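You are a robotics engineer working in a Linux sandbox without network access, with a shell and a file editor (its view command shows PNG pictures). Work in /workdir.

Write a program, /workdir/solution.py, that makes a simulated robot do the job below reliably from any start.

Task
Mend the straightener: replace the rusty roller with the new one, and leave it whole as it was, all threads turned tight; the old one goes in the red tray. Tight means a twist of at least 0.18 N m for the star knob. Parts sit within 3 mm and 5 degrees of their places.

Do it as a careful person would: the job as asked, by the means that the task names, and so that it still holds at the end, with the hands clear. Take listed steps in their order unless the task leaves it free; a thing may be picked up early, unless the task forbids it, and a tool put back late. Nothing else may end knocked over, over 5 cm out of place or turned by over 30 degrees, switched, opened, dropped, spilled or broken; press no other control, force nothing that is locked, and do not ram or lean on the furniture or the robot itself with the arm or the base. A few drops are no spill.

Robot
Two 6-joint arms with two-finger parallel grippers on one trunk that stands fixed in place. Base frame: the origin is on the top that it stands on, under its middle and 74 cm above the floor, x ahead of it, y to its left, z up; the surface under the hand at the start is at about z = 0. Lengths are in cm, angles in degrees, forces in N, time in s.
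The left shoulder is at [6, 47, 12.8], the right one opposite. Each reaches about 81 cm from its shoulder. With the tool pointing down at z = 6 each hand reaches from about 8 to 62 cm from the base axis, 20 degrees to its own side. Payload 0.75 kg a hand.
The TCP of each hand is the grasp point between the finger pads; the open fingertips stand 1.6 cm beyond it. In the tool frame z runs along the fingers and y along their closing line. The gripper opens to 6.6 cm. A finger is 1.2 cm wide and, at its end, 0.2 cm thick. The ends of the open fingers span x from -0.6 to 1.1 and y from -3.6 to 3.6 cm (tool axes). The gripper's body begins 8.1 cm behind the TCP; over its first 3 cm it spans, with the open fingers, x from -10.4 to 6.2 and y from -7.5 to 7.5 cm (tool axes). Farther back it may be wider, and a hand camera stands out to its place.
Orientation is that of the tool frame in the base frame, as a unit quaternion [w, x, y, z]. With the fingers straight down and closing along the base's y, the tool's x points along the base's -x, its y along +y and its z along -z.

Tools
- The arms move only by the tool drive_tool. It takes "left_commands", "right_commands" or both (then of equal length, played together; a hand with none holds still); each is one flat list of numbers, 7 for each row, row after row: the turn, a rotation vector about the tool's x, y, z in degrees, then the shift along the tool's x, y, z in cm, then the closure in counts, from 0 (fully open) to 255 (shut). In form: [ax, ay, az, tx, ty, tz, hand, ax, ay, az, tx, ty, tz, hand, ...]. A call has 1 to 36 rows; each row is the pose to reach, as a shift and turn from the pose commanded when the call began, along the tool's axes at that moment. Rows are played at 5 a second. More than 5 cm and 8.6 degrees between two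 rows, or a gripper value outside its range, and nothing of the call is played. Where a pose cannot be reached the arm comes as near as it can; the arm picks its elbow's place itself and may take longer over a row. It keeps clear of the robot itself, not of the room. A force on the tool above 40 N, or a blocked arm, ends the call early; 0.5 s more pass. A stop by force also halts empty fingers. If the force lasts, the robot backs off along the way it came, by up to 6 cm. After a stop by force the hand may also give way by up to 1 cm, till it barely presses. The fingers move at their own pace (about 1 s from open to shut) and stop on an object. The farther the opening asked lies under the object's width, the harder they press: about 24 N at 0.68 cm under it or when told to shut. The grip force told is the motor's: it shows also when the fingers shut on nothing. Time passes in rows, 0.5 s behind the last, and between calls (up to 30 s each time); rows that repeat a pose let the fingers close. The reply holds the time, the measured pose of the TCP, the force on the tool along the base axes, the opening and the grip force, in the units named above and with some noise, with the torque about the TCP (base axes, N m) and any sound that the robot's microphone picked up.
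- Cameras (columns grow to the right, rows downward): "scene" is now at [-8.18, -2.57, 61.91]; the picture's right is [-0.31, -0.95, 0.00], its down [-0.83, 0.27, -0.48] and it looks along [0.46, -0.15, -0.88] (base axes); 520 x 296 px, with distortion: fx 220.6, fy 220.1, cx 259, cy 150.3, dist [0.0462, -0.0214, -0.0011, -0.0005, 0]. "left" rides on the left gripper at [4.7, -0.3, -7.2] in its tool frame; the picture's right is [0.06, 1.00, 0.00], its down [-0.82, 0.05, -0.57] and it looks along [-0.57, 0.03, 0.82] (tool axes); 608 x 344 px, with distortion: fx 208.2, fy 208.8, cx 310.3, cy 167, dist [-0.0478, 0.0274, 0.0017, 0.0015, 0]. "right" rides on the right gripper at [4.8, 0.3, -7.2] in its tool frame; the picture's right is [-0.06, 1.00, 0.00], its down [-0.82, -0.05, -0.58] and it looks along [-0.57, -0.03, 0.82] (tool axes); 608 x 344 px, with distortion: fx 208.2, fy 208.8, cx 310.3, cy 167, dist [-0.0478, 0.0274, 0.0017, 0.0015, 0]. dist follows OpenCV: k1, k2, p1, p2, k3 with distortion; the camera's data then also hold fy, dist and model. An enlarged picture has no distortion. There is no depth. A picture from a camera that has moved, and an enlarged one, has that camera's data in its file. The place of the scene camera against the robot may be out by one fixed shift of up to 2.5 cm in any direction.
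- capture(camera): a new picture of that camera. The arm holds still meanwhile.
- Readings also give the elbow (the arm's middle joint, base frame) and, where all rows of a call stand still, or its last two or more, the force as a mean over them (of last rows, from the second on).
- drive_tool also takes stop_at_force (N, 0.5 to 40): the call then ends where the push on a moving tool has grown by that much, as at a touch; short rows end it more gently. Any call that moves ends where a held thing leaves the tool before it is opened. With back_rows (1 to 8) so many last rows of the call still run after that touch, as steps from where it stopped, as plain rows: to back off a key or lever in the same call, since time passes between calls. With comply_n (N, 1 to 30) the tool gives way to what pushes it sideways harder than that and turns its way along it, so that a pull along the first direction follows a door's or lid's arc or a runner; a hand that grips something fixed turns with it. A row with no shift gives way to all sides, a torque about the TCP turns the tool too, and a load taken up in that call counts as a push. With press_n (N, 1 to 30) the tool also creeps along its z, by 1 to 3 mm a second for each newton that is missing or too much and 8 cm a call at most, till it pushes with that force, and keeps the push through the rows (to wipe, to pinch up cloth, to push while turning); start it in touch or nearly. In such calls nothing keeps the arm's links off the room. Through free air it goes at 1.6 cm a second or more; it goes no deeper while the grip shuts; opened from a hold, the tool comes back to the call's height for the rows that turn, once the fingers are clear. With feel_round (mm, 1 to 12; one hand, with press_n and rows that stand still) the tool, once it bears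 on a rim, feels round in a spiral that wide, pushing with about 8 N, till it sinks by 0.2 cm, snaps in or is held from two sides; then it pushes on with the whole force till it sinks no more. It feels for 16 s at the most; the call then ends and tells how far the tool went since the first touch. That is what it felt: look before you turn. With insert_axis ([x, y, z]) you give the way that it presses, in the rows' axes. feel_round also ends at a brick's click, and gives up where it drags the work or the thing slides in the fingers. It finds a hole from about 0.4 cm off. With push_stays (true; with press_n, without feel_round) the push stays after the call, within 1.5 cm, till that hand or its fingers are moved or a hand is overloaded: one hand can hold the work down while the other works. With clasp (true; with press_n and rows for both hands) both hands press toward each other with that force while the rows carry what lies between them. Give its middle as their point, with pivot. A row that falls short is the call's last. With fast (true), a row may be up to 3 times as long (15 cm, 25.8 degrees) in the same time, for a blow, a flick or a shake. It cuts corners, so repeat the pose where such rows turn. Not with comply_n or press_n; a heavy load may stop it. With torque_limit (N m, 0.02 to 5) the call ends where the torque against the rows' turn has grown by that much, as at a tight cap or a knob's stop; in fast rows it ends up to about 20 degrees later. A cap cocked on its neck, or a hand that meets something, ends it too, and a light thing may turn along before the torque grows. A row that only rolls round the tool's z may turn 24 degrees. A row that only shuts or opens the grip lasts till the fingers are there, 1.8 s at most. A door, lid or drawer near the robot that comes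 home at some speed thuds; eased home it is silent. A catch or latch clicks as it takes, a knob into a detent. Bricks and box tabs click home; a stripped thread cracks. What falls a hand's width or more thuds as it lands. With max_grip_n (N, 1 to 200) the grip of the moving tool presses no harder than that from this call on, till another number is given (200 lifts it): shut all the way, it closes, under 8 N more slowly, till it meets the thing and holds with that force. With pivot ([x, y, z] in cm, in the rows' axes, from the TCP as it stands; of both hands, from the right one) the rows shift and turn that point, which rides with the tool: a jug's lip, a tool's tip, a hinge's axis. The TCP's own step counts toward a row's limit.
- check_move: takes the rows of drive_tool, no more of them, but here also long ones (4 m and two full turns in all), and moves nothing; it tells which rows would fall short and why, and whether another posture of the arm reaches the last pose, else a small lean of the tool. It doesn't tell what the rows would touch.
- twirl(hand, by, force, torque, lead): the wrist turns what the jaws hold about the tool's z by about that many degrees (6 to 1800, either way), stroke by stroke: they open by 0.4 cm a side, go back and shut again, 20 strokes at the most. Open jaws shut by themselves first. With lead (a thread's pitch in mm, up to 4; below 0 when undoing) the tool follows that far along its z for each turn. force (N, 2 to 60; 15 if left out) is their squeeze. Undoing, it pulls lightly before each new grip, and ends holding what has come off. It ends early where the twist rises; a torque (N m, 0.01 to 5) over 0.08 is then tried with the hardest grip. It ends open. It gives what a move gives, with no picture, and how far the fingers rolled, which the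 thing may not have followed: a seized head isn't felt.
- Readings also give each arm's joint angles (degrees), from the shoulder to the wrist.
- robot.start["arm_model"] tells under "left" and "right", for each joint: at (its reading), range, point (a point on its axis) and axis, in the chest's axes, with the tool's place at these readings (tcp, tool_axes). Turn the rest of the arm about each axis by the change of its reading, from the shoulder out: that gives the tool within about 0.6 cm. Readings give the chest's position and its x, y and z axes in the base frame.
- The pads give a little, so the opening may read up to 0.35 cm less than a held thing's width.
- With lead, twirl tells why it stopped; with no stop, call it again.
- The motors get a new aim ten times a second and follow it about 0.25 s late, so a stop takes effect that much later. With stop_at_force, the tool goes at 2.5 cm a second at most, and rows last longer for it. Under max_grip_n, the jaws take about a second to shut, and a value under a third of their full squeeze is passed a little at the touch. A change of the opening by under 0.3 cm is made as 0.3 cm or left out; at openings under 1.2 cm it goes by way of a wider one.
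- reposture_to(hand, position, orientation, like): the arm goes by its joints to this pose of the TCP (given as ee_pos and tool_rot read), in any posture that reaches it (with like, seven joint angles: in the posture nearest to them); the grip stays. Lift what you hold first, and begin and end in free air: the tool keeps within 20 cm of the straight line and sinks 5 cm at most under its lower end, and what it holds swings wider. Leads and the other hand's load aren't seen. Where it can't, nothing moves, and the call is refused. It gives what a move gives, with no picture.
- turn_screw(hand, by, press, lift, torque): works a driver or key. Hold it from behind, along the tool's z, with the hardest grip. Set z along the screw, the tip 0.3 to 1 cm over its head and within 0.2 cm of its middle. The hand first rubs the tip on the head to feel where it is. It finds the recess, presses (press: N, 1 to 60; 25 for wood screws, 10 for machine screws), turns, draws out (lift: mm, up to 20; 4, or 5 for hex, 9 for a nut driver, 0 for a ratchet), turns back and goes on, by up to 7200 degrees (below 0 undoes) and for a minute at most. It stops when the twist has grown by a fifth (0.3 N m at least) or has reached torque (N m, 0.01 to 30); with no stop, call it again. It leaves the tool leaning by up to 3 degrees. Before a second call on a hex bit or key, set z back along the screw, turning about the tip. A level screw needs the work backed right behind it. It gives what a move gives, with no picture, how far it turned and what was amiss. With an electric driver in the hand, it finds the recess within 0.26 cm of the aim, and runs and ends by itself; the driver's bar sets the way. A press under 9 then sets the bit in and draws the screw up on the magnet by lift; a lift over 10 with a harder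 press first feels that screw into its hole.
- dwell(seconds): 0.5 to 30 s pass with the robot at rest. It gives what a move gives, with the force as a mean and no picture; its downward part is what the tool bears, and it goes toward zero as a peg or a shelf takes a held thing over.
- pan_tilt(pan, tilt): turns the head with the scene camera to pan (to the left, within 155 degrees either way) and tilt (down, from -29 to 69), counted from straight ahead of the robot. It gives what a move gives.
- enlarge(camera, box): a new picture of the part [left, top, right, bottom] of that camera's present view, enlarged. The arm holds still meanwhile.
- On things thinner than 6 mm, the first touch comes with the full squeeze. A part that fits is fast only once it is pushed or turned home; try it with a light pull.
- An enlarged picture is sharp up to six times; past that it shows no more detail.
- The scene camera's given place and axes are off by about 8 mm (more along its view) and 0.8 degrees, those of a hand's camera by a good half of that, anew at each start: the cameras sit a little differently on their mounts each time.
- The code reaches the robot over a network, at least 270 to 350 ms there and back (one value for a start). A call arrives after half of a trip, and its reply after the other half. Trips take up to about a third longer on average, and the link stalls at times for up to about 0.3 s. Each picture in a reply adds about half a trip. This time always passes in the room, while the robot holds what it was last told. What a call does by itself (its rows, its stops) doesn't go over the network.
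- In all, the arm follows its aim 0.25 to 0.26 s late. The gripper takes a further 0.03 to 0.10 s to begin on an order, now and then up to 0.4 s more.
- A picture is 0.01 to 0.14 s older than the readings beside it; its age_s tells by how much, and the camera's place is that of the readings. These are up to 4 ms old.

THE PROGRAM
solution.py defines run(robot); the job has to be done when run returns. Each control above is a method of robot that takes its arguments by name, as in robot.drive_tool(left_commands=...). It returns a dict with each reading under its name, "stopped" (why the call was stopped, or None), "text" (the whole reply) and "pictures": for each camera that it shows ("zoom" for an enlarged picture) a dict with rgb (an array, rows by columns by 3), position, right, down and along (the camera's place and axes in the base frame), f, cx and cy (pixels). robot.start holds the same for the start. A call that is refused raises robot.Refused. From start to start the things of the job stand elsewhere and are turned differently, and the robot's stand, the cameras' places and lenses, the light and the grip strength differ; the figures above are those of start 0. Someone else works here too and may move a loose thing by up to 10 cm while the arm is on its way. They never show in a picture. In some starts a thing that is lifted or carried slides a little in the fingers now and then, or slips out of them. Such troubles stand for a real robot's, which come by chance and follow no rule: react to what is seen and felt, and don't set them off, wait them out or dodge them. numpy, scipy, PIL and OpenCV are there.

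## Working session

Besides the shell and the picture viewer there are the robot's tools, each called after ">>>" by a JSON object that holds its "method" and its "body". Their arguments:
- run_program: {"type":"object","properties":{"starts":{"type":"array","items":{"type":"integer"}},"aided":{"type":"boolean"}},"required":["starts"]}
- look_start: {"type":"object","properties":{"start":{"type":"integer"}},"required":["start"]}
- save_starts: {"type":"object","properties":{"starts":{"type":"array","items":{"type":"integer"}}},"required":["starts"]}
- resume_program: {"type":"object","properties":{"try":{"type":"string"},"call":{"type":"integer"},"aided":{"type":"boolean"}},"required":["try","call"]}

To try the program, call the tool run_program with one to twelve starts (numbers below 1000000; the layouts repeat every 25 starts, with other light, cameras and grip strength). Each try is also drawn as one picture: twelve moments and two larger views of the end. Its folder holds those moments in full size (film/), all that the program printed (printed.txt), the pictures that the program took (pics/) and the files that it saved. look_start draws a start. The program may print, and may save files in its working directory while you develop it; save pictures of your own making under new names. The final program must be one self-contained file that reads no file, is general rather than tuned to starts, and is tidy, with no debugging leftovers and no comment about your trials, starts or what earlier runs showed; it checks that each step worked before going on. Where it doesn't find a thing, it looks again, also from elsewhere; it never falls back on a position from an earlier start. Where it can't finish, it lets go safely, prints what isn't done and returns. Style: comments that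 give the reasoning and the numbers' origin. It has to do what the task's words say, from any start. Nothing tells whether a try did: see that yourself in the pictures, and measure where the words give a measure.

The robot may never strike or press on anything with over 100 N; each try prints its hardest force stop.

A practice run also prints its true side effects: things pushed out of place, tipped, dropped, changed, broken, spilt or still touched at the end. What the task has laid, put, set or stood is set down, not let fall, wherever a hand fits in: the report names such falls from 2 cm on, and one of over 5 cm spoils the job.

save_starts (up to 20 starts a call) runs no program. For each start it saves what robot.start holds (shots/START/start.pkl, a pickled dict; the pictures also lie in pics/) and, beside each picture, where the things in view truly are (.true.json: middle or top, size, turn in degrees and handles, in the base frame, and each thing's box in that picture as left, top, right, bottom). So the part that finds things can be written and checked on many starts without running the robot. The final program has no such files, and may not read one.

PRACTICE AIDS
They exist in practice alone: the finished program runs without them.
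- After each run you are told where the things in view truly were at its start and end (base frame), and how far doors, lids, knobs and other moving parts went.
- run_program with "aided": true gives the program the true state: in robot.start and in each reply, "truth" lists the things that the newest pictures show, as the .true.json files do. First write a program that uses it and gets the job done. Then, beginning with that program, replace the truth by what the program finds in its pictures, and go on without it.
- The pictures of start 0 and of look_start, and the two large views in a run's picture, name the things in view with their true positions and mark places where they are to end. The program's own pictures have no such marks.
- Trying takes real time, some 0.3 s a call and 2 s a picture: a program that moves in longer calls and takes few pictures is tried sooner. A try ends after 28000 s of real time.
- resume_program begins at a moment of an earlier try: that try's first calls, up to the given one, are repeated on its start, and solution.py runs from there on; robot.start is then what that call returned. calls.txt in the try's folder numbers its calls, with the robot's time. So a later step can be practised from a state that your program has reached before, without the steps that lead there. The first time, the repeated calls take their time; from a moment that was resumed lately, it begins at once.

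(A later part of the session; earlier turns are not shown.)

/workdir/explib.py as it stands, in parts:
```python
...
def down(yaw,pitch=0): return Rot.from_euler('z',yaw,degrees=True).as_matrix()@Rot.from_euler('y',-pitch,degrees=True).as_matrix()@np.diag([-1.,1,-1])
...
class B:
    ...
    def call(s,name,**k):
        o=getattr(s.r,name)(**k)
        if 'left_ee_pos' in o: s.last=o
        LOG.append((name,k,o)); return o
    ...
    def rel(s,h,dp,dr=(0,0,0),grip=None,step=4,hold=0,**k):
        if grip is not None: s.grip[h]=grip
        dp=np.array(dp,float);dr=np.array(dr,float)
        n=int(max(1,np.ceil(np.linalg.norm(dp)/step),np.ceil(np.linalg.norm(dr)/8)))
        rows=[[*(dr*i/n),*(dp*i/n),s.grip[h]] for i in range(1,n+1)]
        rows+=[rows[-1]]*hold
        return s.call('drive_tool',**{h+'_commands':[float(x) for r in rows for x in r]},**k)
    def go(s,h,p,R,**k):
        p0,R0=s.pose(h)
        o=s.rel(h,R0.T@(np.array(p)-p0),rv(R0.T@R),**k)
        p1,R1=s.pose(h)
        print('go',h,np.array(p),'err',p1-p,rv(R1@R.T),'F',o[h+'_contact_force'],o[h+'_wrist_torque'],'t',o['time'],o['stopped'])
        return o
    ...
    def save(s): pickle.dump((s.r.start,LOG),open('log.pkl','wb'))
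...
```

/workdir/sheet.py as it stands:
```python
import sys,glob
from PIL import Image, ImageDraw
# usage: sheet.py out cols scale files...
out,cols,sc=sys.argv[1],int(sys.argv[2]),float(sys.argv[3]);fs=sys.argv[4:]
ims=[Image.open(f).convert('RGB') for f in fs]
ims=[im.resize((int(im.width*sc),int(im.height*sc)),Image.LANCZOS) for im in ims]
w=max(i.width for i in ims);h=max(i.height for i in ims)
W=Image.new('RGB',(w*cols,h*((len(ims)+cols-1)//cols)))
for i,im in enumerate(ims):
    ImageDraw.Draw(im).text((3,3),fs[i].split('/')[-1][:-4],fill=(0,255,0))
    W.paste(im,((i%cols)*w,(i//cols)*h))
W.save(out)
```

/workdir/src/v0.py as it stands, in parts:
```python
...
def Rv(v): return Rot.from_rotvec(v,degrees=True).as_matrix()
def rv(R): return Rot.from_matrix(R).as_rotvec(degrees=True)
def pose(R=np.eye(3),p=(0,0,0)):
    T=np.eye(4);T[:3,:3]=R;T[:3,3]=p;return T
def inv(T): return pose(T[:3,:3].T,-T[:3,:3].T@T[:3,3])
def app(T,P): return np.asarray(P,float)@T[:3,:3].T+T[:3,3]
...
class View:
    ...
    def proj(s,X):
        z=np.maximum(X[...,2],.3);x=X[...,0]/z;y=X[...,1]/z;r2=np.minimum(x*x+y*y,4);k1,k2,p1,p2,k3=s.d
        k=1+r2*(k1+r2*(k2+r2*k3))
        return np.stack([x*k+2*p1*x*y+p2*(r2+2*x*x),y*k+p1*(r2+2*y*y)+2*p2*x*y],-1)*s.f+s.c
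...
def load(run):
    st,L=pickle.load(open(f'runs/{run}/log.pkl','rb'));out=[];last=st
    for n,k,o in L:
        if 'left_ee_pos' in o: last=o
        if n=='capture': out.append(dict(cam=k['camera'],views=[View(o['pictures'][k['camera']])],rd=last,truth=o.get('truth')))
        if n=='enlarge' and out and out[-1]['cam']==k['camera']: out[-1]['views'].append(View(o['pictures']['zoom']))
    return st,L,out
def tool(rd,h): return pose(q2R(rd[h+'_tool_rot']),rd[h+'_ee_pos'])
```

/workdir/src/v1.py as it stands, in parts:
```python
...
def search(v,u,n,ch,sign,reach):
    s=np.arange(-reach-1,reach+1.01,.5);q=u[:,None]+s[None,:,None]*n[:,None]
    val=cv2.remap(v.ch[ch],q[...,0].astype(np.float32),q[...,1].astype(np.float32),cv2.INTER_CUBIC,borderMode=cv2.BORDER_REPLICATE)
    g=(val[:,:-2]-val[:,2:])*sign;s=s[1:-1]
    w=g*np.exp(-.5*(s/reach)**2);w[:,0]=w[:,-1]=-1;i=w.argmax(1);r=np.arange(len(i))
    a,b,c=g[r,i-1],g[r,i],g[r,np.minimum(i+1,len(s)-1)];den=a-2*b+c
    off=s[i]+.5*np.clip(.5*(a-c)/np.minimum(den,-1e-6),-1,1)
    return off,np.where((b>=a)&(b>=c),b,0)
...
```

View /workdir/tmp/a.png

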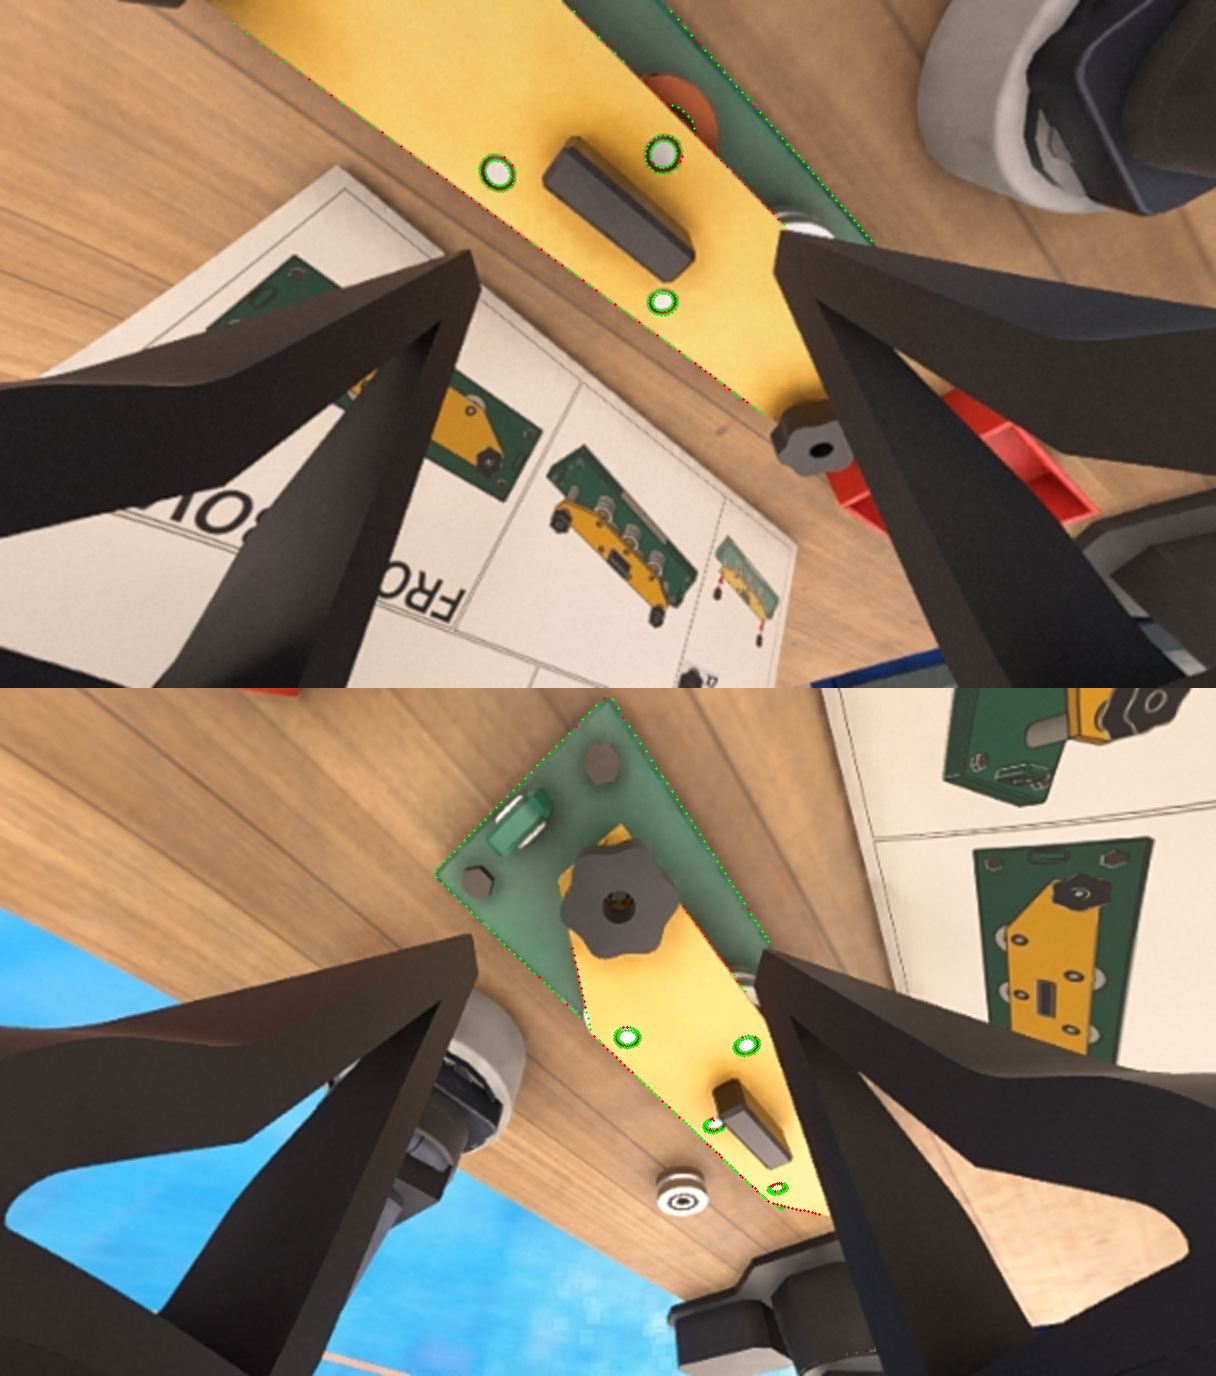

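```bash
cd /workdir; python3 - <<'E'
import cv2,numpy as np
np.set_printoptions(linewidth=200)
im=cv2.imread('runs/007_start0/pics/025_zoom.png')[...,::-1]
print(im[292:310,300].T)
print(im[100:120,220].T)
print(im[20:42,220].T)
im=cv2.imread('runs/007_start0/pics/024_right.png')[...,::-1]
print(im[140:156,310].T)
print(im[45:60,270].T)
print(im[200,200:222].T)
import pickle
ims=[]
for s in range(30):
    d=pickle.load(open(f'shots/{s}/start.pkl','rb'))['pictures']
    ims.append(cv2.resize(d['right']['rgb'],(304,172),interpolation=cv2.INTER_AREA))
    if s<8: print(s,[(c,d[c]['f'],d[c]['cx'],d[c]['cy'],d[c]['rgb'].shape,list(d[c]['dist'][:2].round(3).tolist())) for c in ('right','left')])
cv2.imwrite('tmp/a.png',np.vstack([np.hstack(ims[i*5:i*5+5]) for i in range(6)])[...,::-1])
E
```

```text
[[252 254 255 255 254 255 255 227 154 139 141 141 143 140 138 136 136 137]
 [185 186 190 191 189 193 197 170 105  95 101 101 103  99  99  98  97  99]
 [ 71  73  75  75  75  79  91  88  51  58  69  72  74  72  72  72  72  72]]
[[ 58  55  56  55  54  54  55  52  53  53  53  56  93 166 172 204 251 255 255 253]
 [ 69  66  66  66  64  63  63  60  61  61  59  55  74 128 120 144 188 190 187 186]
 [ 58  55  55  55  53  53  52  51  51  51  48  35  36  64  38  53  86  82  77  76]]
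[[121 117 116 118 117  96  44  42  44  42  41  40  42  44  64  78  79  81  82  82  83  85]
 [ 92  89  87  89  92  82  52  75  92  92  90  90  91  86  99 109 106 107 108 107 107 108]
 [ 70  67  65  68  71  63  36  59  73  72  70  70  69  67  81  90  87  88  90  89  89  89]]
[[255 255 255 253 253 255 248 176 159 160 156 156 156 142 143 163]
 [207 208 207 207 209 213 208 134 115 117 113 114 115 104 106 123]
 [ 99 103 101 100 102 113 122  74  75  85  84  86  89  78  78  93]]
[[ 74  72  70  69  67  65  65  66  77 125 188 247 252 254 254]
 [ 87  86  84  81  77  73  69  65  66  99 150 206 208 206 205]
 [ 71  70  69  67  64  61  58  50  38  49  75 112 107 105 104]]
[[ 37  35  35  37  39  49  54  53  54  54  53  52  51  52  54  55  55  55  55  55  59 110]
 [ 34  31  32  33  33  44  48  47  48  46  45  44  44  45  47  48  47  46  46  45  43  83]
 [ 34  32  33  33  33  41  43  41  42  42  40  39  40  41  41  42  41  41  41  39  30  59]]
0 [('right', 208.2, 310.3, 167.0, (344, 608, 3), [-0.048, 0.027]), ('left', 208.2, 310.3, 167.0, (344, 608, 3), [-0.048, 0.027])]
1 [('right', 208.2, 310.3, 167.0, (344, 608, 3), [-0.048, 0.027]), ('left', 208.2, 310.3, 167.0, (344, 608, 3), [-0.048, 0.027])]
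2 [('right', 208.2, 310.3, 167.0, (344, 608, 3), [-0.048, 0.027]), ('left', 208.2, 310.3, 167.0, (344, 608, 3), [-0.048, 0.027])]
3 [('right', 208.2, 310.3, 167.0, (344, 608, 3), [-0.048, 0.027]), ('left', 208.2, 310.3, 167.0, (344, 608, 3), [-0.048, 0.027])]
4 [('right', 208.2, 310.3, 167.0, (344, 608, 3), [-0.048, 0.027]), ('left', 208.2, 310.3, 167.0, (344, 608, 3), [-0.048, 0.027])]
5 [('right', 208.2, 310.3, 167.0, (344, 608, 3), [-0.048, 0.027]), ('left', 208.2, 310.3, 167.0, (344, 608, 3), [-0.048, 0.027])]
6 [('right', 208.2, 310.3, 167.0, (344, 608, 3), [-0.048, 0.027]), ('left', 208.2, 310.3, 167.0, (344, 608, 3), [-0.048, 0.027])]
7 [('right', 208.2, 310.3, 167.0, (344, 608, 3), [-0.048, 0.027]), ('left', 208.2, 310.3, 167.0, (344, 608, 3), [-0.048, 0.027])]
```

View /workdir/tmp/a.png

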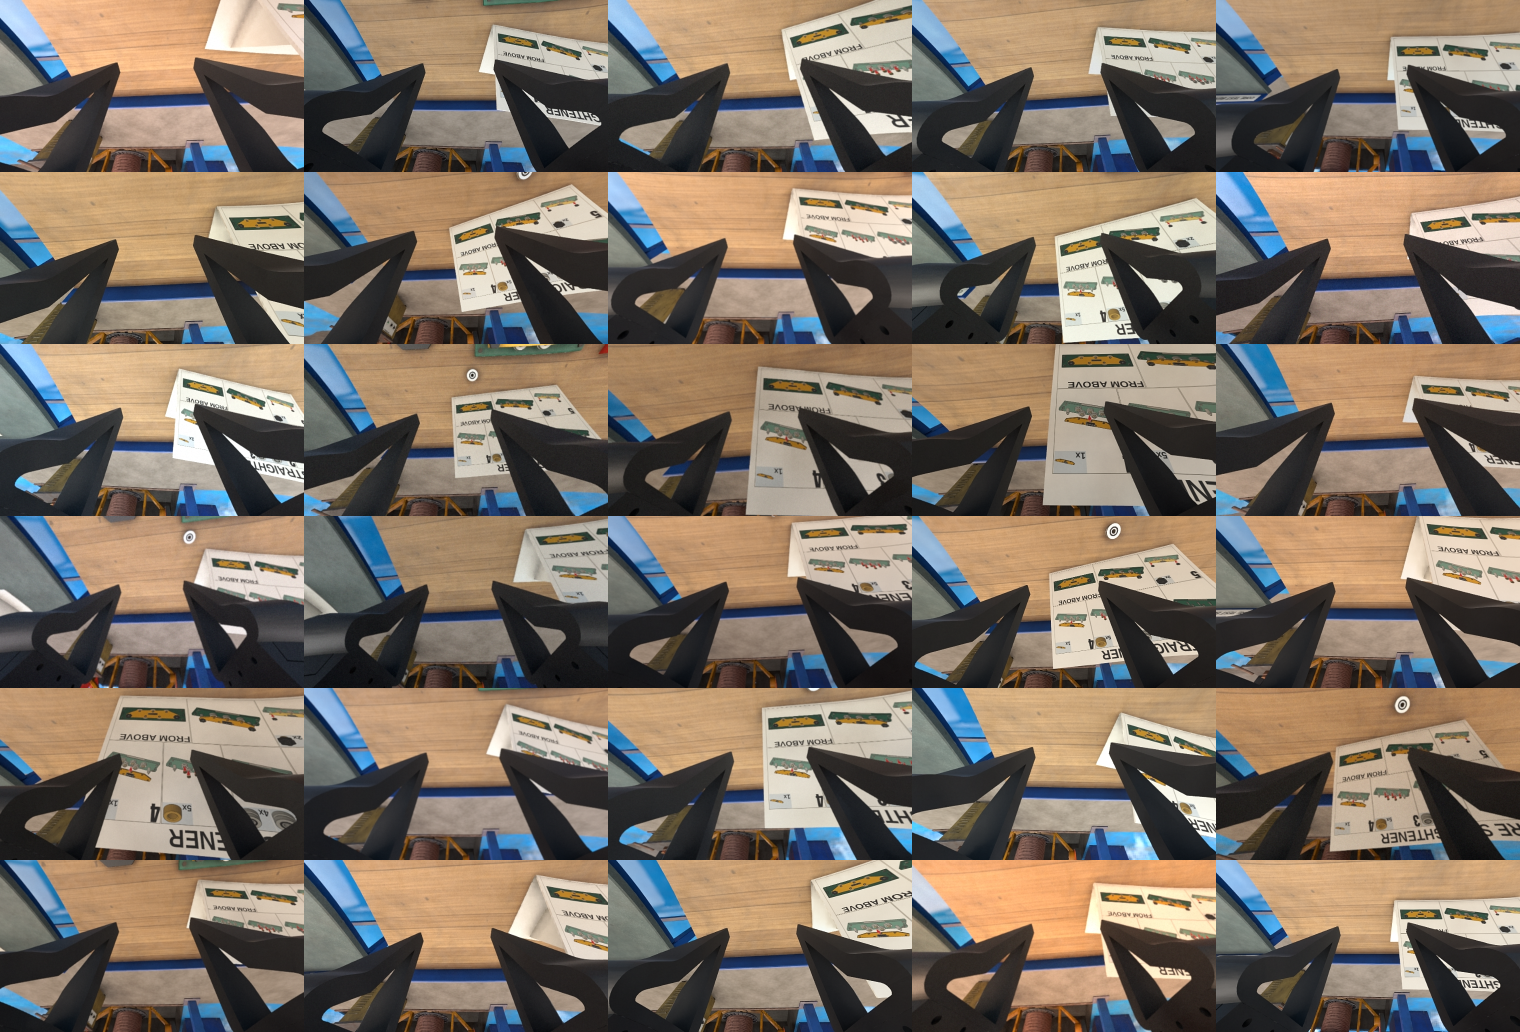

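```bash
cd /workdir; cat > tmp/a.py <<'E'
import sys;sys.path.insert(0,'src')
from v1 import *
from scipy.optimize import least_squares
st,L,S=load('007_start0')
PS=pickle.load(open('tmp/poses7.pkl','rb'));M=pose(p=[14,-10,0])
def P6(x): return pose(Rv(x[:3]),x[3:])
X0={}
for h in ('right','left'):
    X0[h]=inv(tool(st,h))@View(st['pictures'][h]).T
    print(h,X0[h][:3].T)
# hand-eye from the roll
h='right';ps=PS[:6]
def f(x):
    X=P6([x[0],x[1],0,x[2],x[3],0])@X0[h];out=[]
    for _,rd,Tv,C in ps:
        Tt=Tv@inv(X0[h]);E=inv(M@inv(C)@inv(X))@Tt@np.eye(4);D=(M@inv(C)@inv(X));e=np.r_[rv(D[:3,:3]@Tt[:3,:3].T),10*(D[:3,3]-Tt[:3,3])];out.append(e)
    out=np.array(out);return (out-out.mean(0)).ravel()
r=least_squares(f,np.zeros(4));print('roll handeye',r.x,np.abs(r.fun).max());he=r.x
# finger corners
from itertools import product
def corners(v,guess):
    pass
A={};
for i in range(4):
    v=S[i]['views'][1];g=v.ch['lum'];m=(g<.36).astype(np.uint8);m[:100]=0;m[300:]=0
    cs,_=cv2.findContours(m,cv2.RETR_EXTERNAL,cv2.CHAIN_APPROX_NONE)
    for c in sorted(cs,key=lambda c:c[:,0,0].mean()):
        if cv2.contourArea(c)>2000: print(i,S[i]['rd']['right_grip_width'],cv2.approxPolyDP(c,1.5,True)[:,0].tolist())
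E
python3 tmp/a.py;  d=runs/007_start0/pics; python3 sheet.py tmp/a.png 2 1 $d/{002,005,009,012}_right.png
```

```text
right [[-0.058  0.998  0.001]
 [-0.816 -0.047 -0.577]
 [-0.576 -0.034  0.817]
 [ 4.837  0.287 -7.036]]
left [[ 0.061  0.998 -0.   ]
 [-0.816  0.05  -0.575]
 [-0.574  0.035  0.818]
 [ 4.717 -0.268 -7.076]]
roll handeye [-0.043 -0.061 -0.519 -0.115] 0.42940568418663894
0 6.59 [[98, 154], [85, 156], [0, 182], [0, 299], [84, 299], [115, 210]]
0 6.59 [[524, 128], [514, 188], [563, 299], [607, 299], [607, 141], [537, 128]]
1 4.89 [[152, 151], [144, 151], [1, 199], [0, 299], [139, 299], [165, 209]]
1 4.89 [[469, 131], [467, 133], [461, 191], [501, 299], [607, 299], [607, 159], [485, 132]]
2 3.29 [[203, 149], [189, 150], [0, 220], [0, 299], [192, 299], [212, 208]]
2 3.29 [[416, 135], [412, 194], [444, 299], [607, 299], [607, 181], [426, 134]]
3 1.59 [[257, 145], [249, 145], [0, 249], [0, 299], [248, 299], [263, 206]]
3 1.59 [[361, 138], [360, 196], [384, 299], [607, 299], [607, 211], [369, 137]]
```

View /workdir/tmp/a.png

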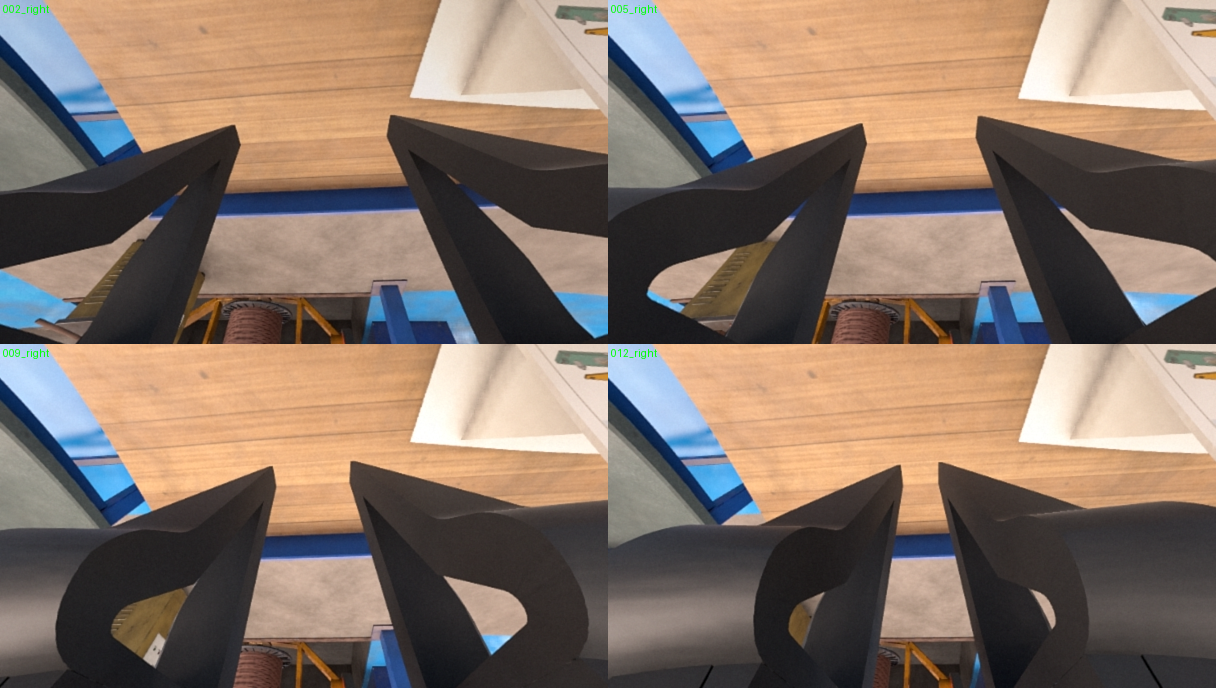

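```bash
cd /workdir; cat > tmp/a.py <<'E'
import sys;sys.path.insert(0,'src')
from v1 import *
from scipy.optimize import least_squares
st,L,S=load('007_start0')
def P6(x): return pose(Rv(x[:3]),x[3:])
X0={h:inv(tool(st,h))@View(st['pictures'][h]).T for h in ('right','left')}
for k in (1,2,3,4):
    d=pickle.load(open(f'shots/{k}/start.pkl','rb'));print([(inv(tool(d,h))@View(d['pictures'][h]).T)[:3,3] for h in ('right','left')])
# params: xa,ya,t,xb,yb, xc,yc, xd,yd,zb
p0=np.array([.6,0,.2,-.6,0,1.6,2.,-2,0.1,1.6])
def segs(p,w,s):
    xa,ya,t,xb,yb,xc,yc,xd,yd,zb=p
    A=[xa,ya,1.6];A2=[xa,ya+t,1.6];B=[xb,yb,zb];C=[xc,yc,-2];D=[xd,yd,-2]
    out=[]
    for a,b,n,o in ((A2,C,25,[1,0,.5]),(A,B,8,[0,-1,0]),(B,D,25,[0,-1,0]),(A,A2,1,[1,0,.5])):
        k=np.linspace(.08,.92,n)[:,None] if n>1 else np.array([[.5]]);P=np.array(a)*(1-k)+np.array(b)*k;P[:,1]+=w/2
        out.append((P*[1,s,1],np.tile((np.array(b)-a)*[1,s,1],(n,1)),np.tile(np.array(o)*[1,s,1],(n,1))))
    return [np.vstack([o[j] for o in out]) for j in range(3)]
def fitall(p,X,sets,free):
  x=np.r_[p,X]
  for reach in (14,8,4,3,2):
    obs=[]
    for s in sets:
        h=s['cam'];w=s['rd'][h+'_grip_width'];C=inv(P6(x[10:])@X0[h])
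        for v in s['views']:
            for sd in (-1,1):
                P,T,N=segs(x[:10],w,sd);u=v.proj(app(C,P));t=v.proj(app(C,P+.01*T))-u;n=np.c_[t[:,1],-t[:,0]];n/=np.linalg.norm(n,axis=1)[:,None]
                n*=np.sign(((v.proj(app(C,P+.01*N))-u)*n).sum(1))[:,None]
                off,g=search(v,u,n,'lum',-1,reach*v.f[0]/208);ok=(g>.04)&(u>4).all(1)&(u<[603,339]).all(1)
                obs.append((h,w,v,sd,n,u+off[:,None]*n,ok))
    def f(y):
        z=x.copy();z[free]=y
        return np.concatenate([((v.proj(app(inv(P6(z[10:])@X0[h]),segs(z[:10],w,sd)[0]))-q)*n).sum(1)*ok for h,w,v,sd,n,q,ok in obs])
    r=least_squares(f,x[free],loss='cauchy',f_scale=max(.4,reach/4));x[free]=r.x
    print(reach,x,np.median(np.abs(r.fun[r.fun!=0])).round(3),np.mean(np.abs(r.fun[r.fun!=0])<.6).round(2))
  return x
x=fitall(p0,[-.04,-.06,0,-.519,-.115,0],S[:4],[0,1,2,3,4,5,6,7,8,9,12,15])
x2=fitall(x[:10],x[10:],S[:4],[0,1,2,3,4,5,6,7,8,9,10,12,14,15])
for s in (S[0],S[1],S[2],S[3],S[23],S[24]): print(s['cam'],fitall(x[:10],np.zeros(6),[s],list(range(10,16)))[10:],'<<<')
E
python3 tmp/a.py | grep -v -E "^(14|8|4|3) "
```

```text
[array([ 4.689,  0.258, -7.068]), array([ 4.768, -0.265, -7.086])]
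[array([ 4.652,  0.283, -7.029]), array([ 4.793, -0.326, -7.066])]
[array([ 4.693,  0.308, -7.038]), array([ 4.812, -0.305, -7.096])]
[array([ 4.673,  0.312, -7.069]), array([ 4.765, -0.313, -7.056])]
2 [ 0.873  0.027  0.151 -0.102  0.006  1.615  1.707 -1.374  0.358  1.532 -0.04  -0.06   0.457 -0.519 -0.115  0.221] 0.177 0.87
2 [ 0.901  0.007  0.155 -0.087 -0.007  1.627  1.747 -1.378  0.356  1.565 -0.049 -0.06   0.36  -0.519 -0.125  0.292] 0.14 0.98
2 [ 0.873  0.027  0.151 -0.102  0.006  1.615  1.707 -1.374  0.358  1.532  0.125  0.041  0.429 -0.522 -0.118  0.228] 0.154 0.99
right [ 0.125  0.041  0.429 -0.522 -0.118  0.228] <<<
2 [ 0.873  0.027  0.151 -0.102  0.006  1.615  1.707 -1.374  0.358  1.532  0.161 -0.022  0.483 -0.516 -0.12   0.213] 0.111 1.0
right [ 0.161 -0.022  0.483 -0.516 -0.12   0.213] <<<
2 [ 0.873  0.027  0.151 -0.102  0.006  1.615  1.707 -1.374  0.358  1.532  0.218 -0.025  0.576 -0.506 -0.121  0.189] 0.126 1.0
right [ 0.218 -0.025  0.576 -0.506 -0.121  0.189] <<<
2 [ 0.873  0.027  0.151 -0.102  0.006  1.615  1.707 -1.374  0.358  1.532  0.381  0.04   0.939 -0.473 -0.119  0.11 ] 0.117 0.97
right [ 0.381  0.04   0.939 -0.473 -0.119  0.11 ] <<<
2 [ 0.873  0.027  0.151 -0.102  0.006  1.615  1.707 -1.374  0.358  1.532 -0.264  0.449  0.306  0.059  0.049 -0.108] 0.156 0.99
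left [-0.264  0.449  0.306  0.059  0.049 -0.108] <<<
2 [ 0.873  0.027  0.151 -0.102  0.006  1.615  1.707 -1.374  0.358  1.532 -0.344  0.355  0.18   0.078  0.05  -0.151] 0.125 1.0
left [-0.344  0.355  0.18   0.078  0.05  -0.151] <<<
```

```bash
cd /workdir; cat > src/k0.py <<'E'
from v0 import *
J6=[0,1,3,4,5,6]
class Kin:
    def __init__(s,st,h):
        m=st['arm_model'][h];s.h=h;ch=pose(np.array(st['chest axes']).T,st['chest position'])
        s.q0=np.array(m['at'])[J6];s.pt=app(ch,np.array(m['point'])[J6]);s.ax=np.array(m['axis'])[J6]@ch[:3,:3].T;s.ax/=np.linalg.norm(s.ax,axis=1)[:,None]
        s.T0=ch@pose(Rot.from_matrix(np.array(m['tool_axes']).T).as_matrix(),m['tcp']);s.range=np.array(m['range'])[J6]
    def fk(s,q):
        T=np.eye(4);ax=[];pt=[]
        for i in range(6):
            ax.append(T[:3,:3]@s.ax[i]);pt.append(app(T,s.pt[i]));R=Rv(s.ax[i]*(q[i]-s.q0[i]));T=T@pose(R,s.pt[i]-R@s.pt[i])
        T=T@s.T0;ax=np.array(ax);J=np.c_[ax,np.cross(ax,T[:3,3]-np.array(pt))*np.pi/180].T
        return T,J
    def ik(s,T,q):
        q=np.array(q,float)
        for i in range(30):
            A,J=s.fk(q);e=np.r_[rv(T[:3,:3]@A[:3,:3].T),T[:3,3]-A[:3,3]];d=np.linalg.solve(J.T@J+1e-5*np.eye(6),J.T@e);q+=d*min(1,20/np.abs(d).max())
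            if np.abs(d).max()<1e-3: break
        return q
E
cat > tmp/a.py <<'E'
import sys;sys.path.insert(0,'src')
from k0 import *
np.set_printoptions(precision=2)
st,L,S=load('007_start0')
for h in ('right','left'):
    K=Kin(st,h);T=tool(st,h);Tc=pose(np.diag([-1.,1,-1]),T[:3,3]+[.3,0,.9]);ql=K.q0;rows=[]
    for n,k,o in L:
        if n=='drive_tool' and h+'_commands' in k:
            r=k[h+'_commands'][-7:];Tc=Tc@pose(Rv(r[:3]),r[3:6]);q=np.array(o[h+'_joint angles'])[J6];Tr=tool(o,h);qr=K.ik(Tr,q);qc=K.ik(Tc,q);A,J=K.fk(qr)
            tau=J[:3].T@o[h+'_wrist_torque']+J[3:].T@o[h+'_contact_force']*180/np.pi/100
            if np.abs(r[:6]).max()>0: print(h[0],Tr[:3,3].round(0),'moved',(qr-ql).round(1),'cmd-rd',qc-qr,'tau',tau,'fk',np.abs(qr-q).max().round(2))
            ql=qr
E
python3 tmp/a.py
```

```text
r [ 16. -25.  25.] moved [ 48.1 -12.8  19.1  -0.4  -7.5 -11. ] cmd-rd [-0.31  0.03 -0.87 -0.1   0.22 -0.76] tau [-0.17 -0.46 -1.12 -0.02 -0.26  0.11] fk 0.2
r [ 14. -11.  13.] moved [ 12.5  28.2  -5.2   0.4 -22.1  70.9] cmd-rd [-0.44 -0.1  -1.99 -0.03  0.61  0.16] tau [-0.59  0.45  2.43 -0.33  1.47 -0.08] fk 0.15
r [ 14. -10.  13.] moved [  0.    0.4  -1.4   0.3   0.1 -43.4] cmd-rd [-0.79 -0.29 -1.77 -0.1   0.66 -0.76] tau [0.05 0.48 2.21 0.07 1.2  0.1 ] fk 0.06
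r [ 14. -10.  13.] moved [ -0.3   0.1  -0.1  -0.    0.2 -46.1] cmd-rd [-0.8  -0.59 -1.38 -0.15  0.48 -0.59] tau [ 0.05 -0.11  0.6   0.09  0.38  0.1 ] fk 0.1
r [ 14. -10.  13.] moved [ -0.   -0.1   0.2  -0.   -0.6 -44.2] cmd-rd [-0.77 -0.86 -1.12 -0.2   0.85 -1.19] tau [ 0.04 -0.43 -1.83  0.1  -0.95  0.08] fk 0.09
r [ 14. -10.  13.] moved [ -0.1   0.1   0.2  -0.    0.4 -45.8] cmd-rd [-0.68 -1.2  -1.02 -0.25  0.74 -0.97] tau [ 0.2  -0.07 -2.12  0.25 -1.41  0.11] fk 0.08
r [ 14. -10.  13.] moved [-0.  -0.2  0.1 -0.2  0.1 89.4] cmd-rd [-0.57 -1.31 -1.08 -0.01  0.62 -0.14] tau [-0.08  0.05 -0.85 -0.06 -0.69 -0.06] fk 0.14
r [ 16. -10.  13.] moved [-2.6 -0.1 -0.3  0.2 -0.1 -1.3] cmd-rd [-0.78 -0.48 -1.97  0.1   0.94 -0.94] tau [0.33 0.99 2.09 0.19 0.94 0.07] fk 0.03
r [ 14. -10.  13.] moved [ 2.6  0.  -0.1 -0.   0.2  1.4] cmd-rd [-0.62 -0.58 -1.56  0.09  0.72 -0.13] tau [ 0.03  0.18  1.01 -0.06  0.57 -0.09] fk 0.08
r [ 12. -10.  13.] moved [ 3.3 -0.   0.4 -0.  -0.2  4.2] cmd-rd [-0.82 -1.27 -0.76  0.1   0.55 -0.49] tau [-0.02 -0.04 -1.55 -0.07 -1.05 -0.09] fk 0.06
r [ 14. -10.  13.] moved [-3.   0.   0.3  0.2 -0.2 -2.8] cmd-rd [-1.01 -1.29 -1.21  0.06  0.83 -1.07] tau [ 0.27 -0.2  -2.13  0.2  -1.3   0.09] fk 0.05
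r [14. -8. 13.] moved [ 0.   2.4 -4.2 -0.1  1.1 -0. ] cmd-rd [-0.52 -0.18 -2.2   0.01  1.27 -0.9 ] tau [-0.12  0.5   2.08  0.02  1.12  0.05] fk 0.06
r [14. -9. 13.] moved [ 0.1 -1.2  2.6  0.1 -0.4 -0.1] cmd-rd [-0.79 -1.41 -0.91 -0.09  0.86 -1.29] tau [ 0.02  0.13 -2.1   0.17 -1.44  0.13] fk 0.1
r [ 14. -12.  13.] moved [-0.6 -4.5  5.2 -0.1 -0.7 -1.2] cmd-rd [-1.25 -1.62 -0.44 -0.05  0.19 -1.28] tau [ 0.11 -0.01 -1.84  0.18 -1.2   0.09] fk 0.11
r [ 14. -11.  13.] moved [-0.   2.  -2.7 -0.1 -0.   0.1] cmd-rd [-0.83 -0.33 -1.79  0.04  0.6  -0.48] tau [ 0.07  0.51  2.09  0.01  1.1  -0.06] fk 0.07
r [ 14. -10.  15.] moved [ 0.   0.2 -3.8 -0.1  3.6  0.6] cmd-rd [-0.49 -0.23 -2.02  0.22  1.02 -0.34] tau [-0.06  0.64  2.53 -0.02  1.41 -0.08] fk 0.14
r [ 14. -10.  14.] moved [ 0.   1.1  1.1  0.3 -2.6  0.1] cmd-rd [-0.16 -0.33 -0.64  0.07  0.38 -0.31] tau [-0.26 -1.08 -1.2  -0.24 -0.19 -0.05] fk 0.08
r [ 14. -10.  11.] moved [ 0.3  1.2  3.5 -0.  -4.3  0.1] cmd-rd [-0.1  -0.39 -0.42 -0.08  0.43 -0.36] tau [-0.   -0.71 -0.56 -0.02  0.05 -0.02] fk 0.12
r [ 14. -10.  12.] moved [ 0.1  0.  -1.2 -0.   3.5 -0.2] cmd-rd [-0.18 -1.67 -1.42 -0.21  0.62 -0.24] tau [-0.4   1.32  1.01 -0.18 -0.06 -0.  ] fk 0.08
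r [ 16. -22.  12.] moved [ -9.2 -21.8  23.5  -0.1  -5.3  -9.2] cmd-rd [-1.26 -1.01 -0.8   0.19  0.88 -1.3 ] tau [ 0.13 -0.09 -1.66  0.09 -0.96  0.06] fk 0.09
r [ 16. -23.  12.] moved [-0.9 -0.1  0.7  0.   0.7 43.6] cmd-rd [-1.17 -0.36 -1.09  0.08  0.76 -0.52] tau [-0.03 -0.43 -1.17 -0.04 -0.41 -0.06] fk 0.08
r [14. -1. 13.] moved [ 12.1  38.5 -50.4  -0.1  12.8 -30.9] cmd-rd [-0.42  0.45 -3.46 -0.07  1.74 -1.03] tau [-0.31  0.51  2.32 -0.    1.58  0.11] fk 0.08
r [10. -9. 20.] moved [  3.8 -19.8  14.7  -0.1   4.9  91.4] cmd-rd [-0.49 -1.48 -0.87  0.02  0.76 -0.08] tau [ 0.17 -0.2  -2.3   0.05 -1.6  -0.07] fk 0.11
r [  8. -20.  10.] moved [  2.2 -15.7  36.6   0.2 -21.6 -55.8] cmd-rd [-0.49 -1.17 -0.41 -0.16  0.36 -1.04] tau [-0.   -0.33 -2.07 -0.   -1.08  0.06] fk 0.05
r [ 20. -30.  25.] moved [-35.2 -15.2 -14.8   0.3  30.6 -36.4] cmd-rd [-1.3   0.16 -2.15  0.13  0.59 -1.63] tau [ 0.13  0.69  0.96  0.15 -0.06  0.1 ] fk 0.07
l [18. 30. 28.] moved [ 55.1 -24.8  24.3  -0.8  -0.7   5.7] cmd-rd [-0.22  0.31 -1.48 -0.12  0.56 -0.1 ] tau [ 0.06 -0.17 -1.4   0.01 -0.76 -0.07] fk 0.09
l [16.  3. 13.] moved [ 22.4  48.  -25.5   0.4 -21.5 -17.3] cmd-rd [-0.5   0.21 -2.42  0.13  0.72 -0.79] tau [-0.24  0.9   2.69 -0.    1.68  0.08] fk 0.11
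l [16.  2. 13.] moved [-0.   0.4 -0.8  0.7 -0.6 43.3] cmd-rd [-0.68  0.01 -2.39 -0.02  0.92  0.22] tau [ 0.13  0.49  2.71 -0.03  1.81 -0.08] fk 0.09
l [16.  2. 13.] moved [ -0.    0.2  -0.4  -0.3   0.5 -87.9] cmd-rd [-0.82 -0.41 -1.88  0.06  0.59 -0.83] tau [-0.03  0.31  1.86  0.02  1.22  0.06] fk 0.12
l [14. -5. 13.] moved [  3.5  14.9 -24.9  -0.    9.5  46.9] cmd-rd [-0.45  0.45 -3.51  0.06  1.7   0.19] tau [-0.63  1.14  3.23 -0.29  2.47 -0.05] fk 0.12
l [ 12. -10.  11.] moved [  2.9  21.2 -35.6   0.1  14.9   3.6] cmd-rd [ -0.34   4.74 -12.46   0.     6.19   0.22] tau [ 0.01  0.71  1.68 -0.03  2.16 -0.06] fk 0.08
l [14. 21. 12.] moved [-11.6 -68.9 104.9   0.3 -36.6 -11.7] cmd-rd [-1.47 -0.82 -0.99  0.04  0.74 -1.07] tau [ 0.29 -0.09 -1.66  0.19 -0.93  0.07] fk 0.07
```

```bash
cd /workdir; cat > e.py <<'E'
def run(robot):
    b=B(robot);h='right'
    b.go(h,[16,-25,25],down(60))
    for i in range(2): b.go(h,[12,-10,14],down(90))
    p0,R0=b.pose(h)
    def st(tag):
        p,R=b.pose(h);print(tag,p-p0,rv(R@R0.T),np.array(b.last[h+'_joint angles']),b.last[h+'_contact_force'],b.last['time'])
    for ax in range(3):
        c=0
        for s in [1]*10+[-1]*16+[1]*6:
            d=np.zeros(3);d[ax]=.15*s;c+=.15*s
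            b.rel(h,R0.T@d);st(f'ax{ax} {c:.2f}')
    def rows(L): return b.call('drive_tool',right_commands=[float(x) for r in L for x in [*(R0.T@np.array(r[:3])),*(R0.T@np.array(r[3:])),0]])
    rng=np.random.default_rng(0)
    for mode in range(3):
        for k in range(6):
            d=rng.normal(size=3)*1.0;b.rel(h,R0.T@d);e=np.r_[0,0,0,-d]
            a=np.array([0,1.5,1.5,1,0,3.])
            if mode==0: L=[e+a,e+a,e+a*.6,e+a*.3,e+a*.15,e+a*.05,e]
            if mode==1:
                a=np.array([1,1,1.5,.8,1.2,1.6]);L=[e+a*(1-i/16)*(1,1,-1,-1)[i%4] for i in range(17)]
            if mode==2:
                a=np.array([1,1,1.5,.8,1.2,1.6]);L=[e+a*(1-i/16)*(1,-1)[i%2] for i in range(17)]
            rows(L);st(f'mode{mode}')
    b.save()
E
cat explib.py e.py > solution.py
```

```text
(no output)
```

>>> {"method": "run_program", "body": {"starts": [1], "aided": true}}

```text
start 1: the program crashed; ended at 117 s after 109 calls; force stops 0; side effects: none; picture: runs/008_start1/film.png
truly, at the start (base frame, cm): roller middle [12.1, -2.8, 3.4], turned -90.0 degrees; roller middle [15.9, -6.4, 3.4], turned -90.0 degrees; new roller middle [3.6, -21.9, 1.0], turned -116.0 degrees; roller middle [15.9, -13.6, 3.4], turned -90.0 degrees; roller middle [12.1, -17.2, 3.4], turned -90.0 degrees; bridge plate middle [14.1, -10.0, 6.8], turned -90.0 degrees; star knob middle [15.9, 2.5, 7.1], turned -90.0 degrees; star knob middle [15.9, -22.5, 7.1], turned -90.0 degrees; rusty roller middle [12.1, -10.0, 3.4], turned -90.0 degrees; red tray top [15.0, 21.0, 0.4], turned -90.0 degrees; red tray middle [15.0, 21.0, 1.8], turned -90.0 degrees; leaflet middle [38.1, -4.4, 13.3], turned -101.0 degrees
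truly, at the end (base frame, cm): roller middle [12.1, -2.8, 3.4], turned -90.0 degrees; new roller middle [3.6, -21.9, 1.0], turned -116.0 degrees; roller middle [12.1, -17.2, 3.4], turned -90.0 degrees; bridge plate middle [14.1, -10.0, 6.8], turned -90.0 degrees; star knob middle [15.9, 2.5, 7.1], turned -90.0 degrees; star knob middle [15.9, -22.5, 7.1], turned -90.0 degrees; rusty roller middle [12.1, -10.0, 3.4], turned -90.0 degrees; red tray top [15.0, 21.0, 0.4], turned -90.0 degrees; leaflet middle [38.1, -4.4, 13.3], turned -101.0 degrees; red tray middle [15.0, 21.0, 1.8], turned -90.0 degrees
 [0.97 0.   0.33] [ 81.2   5.5   0.  100.1  -0.2  73.5  -9.5] [0.5, 1.1, 2.7] 93.6
ax2 -0.60 [-0.03  0.41 -0.16] [0.89 0.08 0.33] [ 81.2   5.6   0.  100.5  -0.2  73.3  -9.5] [0.7, 1.8, 2.9] 94.6
ax2 -0.75 [-0.04  0.41 -0.23] [0.89 0.08 0.33] [ 81.2   5.6   0.  100.6  -0.2  73.1  -9.5] [-0.5, 1.2, 3.1] 95.8
ax2 -0.90 [ 0.    0.44 -0.37] [0.89 0.08 0.33] [ 81.2   5.6   0.  100.8  -0.2  72.8  -9.5] [0.6, 1.9, 3.4] 96.8
ax2 -0.75 [-0.01  0.41 -0.39] [0.89 0.08 0.33] [ 81.2   5.7   0.  100.8  -0.2  72.9  -9.5] [-0.1, -0.7, 0.8] 97.8
ax2 -0.60 [-0.02  0.31 -0.39] [0.57 0.08 0.33] [ 81.2   5.7   0.  100.8  -0.2  73.1  -9.5] [0.5, -3.1, 0.0] 98.8
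ax2 -0.45 [-0.05  0.22 -0.43] [0.24 0.08 0.41] [ 81.2   5.7   0.  100.8  -0.2  73.4  -9.5] [0.1, -2.9, 0.0] 99.8
ax2 -0.30 [-0.06  0.17 -0.43] [0.16 0.16 0.4 ] [ 81.2   5.7   0.  100.8  -0.2  73.6  -9.5] [0.0, -2.4, -1.5] 100.9
ax2 -0.15 [-0.08  0.07 -0.37] [-0.16  0.16  0.32] [ 81.2   5.7   0.  100.7  -0.2  73.9  -9.5] [-0.9, -4.2, -3.0] 101.9
ax2 -0.00 [-0.07  0.06 -0.27] [-0.24  0.24  0.32] [ 81.2   5.7   0.  100.6  -0.2  74.2  -9.5] [-0.7, -4.8, -2.5] 102.9
mode0 [0.2  0.45 0.23] [0.57 0.08 0.57] [ 80.8   5.7   0.   99.6  -0.1  74.4 -10.1] [0.9, 3.4, 2.2] 106.1
mode0 [0.13 0.52 0.55] [0.65 0.   0.33] [80.9  5.6  0.  99.1 -0.2 74.9 -9.7] [0.0, 1.3, 2.8] 109.4
mode0 [0.16 0.42 0.24] [0.57 0.41 0.33] [ 80.7   5.7   0.   99.6   0.2  74.5 -10. ] [1.5, 3.5, 1.3] 112.6
mode0 [0.14 0.42 0.39] [0.81 0.   0.49] [80.9  5.4  0.  99.6 -0.2 74.4 -9.8] [0.1, 0.6, 1.0] 115.8
Traceback (most recent call last):
  File "solution.py", line 63, in run
    rows(L);st(f'mode{mode}')
    ~~~~^^^
  File "solution.py", line 52, in rows
    def rows(L): return b.call('drive_tool',right_commands=[float(x) for r in L for x in [*(R0.T@np.array(r[:3])),*(R0.T@np.array(r[3:])),0]])
                        ~~~~~~^^^^^^^^^^^^^^^^^^^^^^^^^^^^^^^^^^^^^^^^^^^^^^^^^^^^^^^^^^^^^^^^^^^^^^^^^^^^^^^^^^^^^^^^^^^^^^^^^^^^^^^^^^^^^^^^
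  File "solution.py", line 15, in call
    o=getattr(s.r,name)(**k)
Refused: row 1 steps farther than a row can; nothing moved
```

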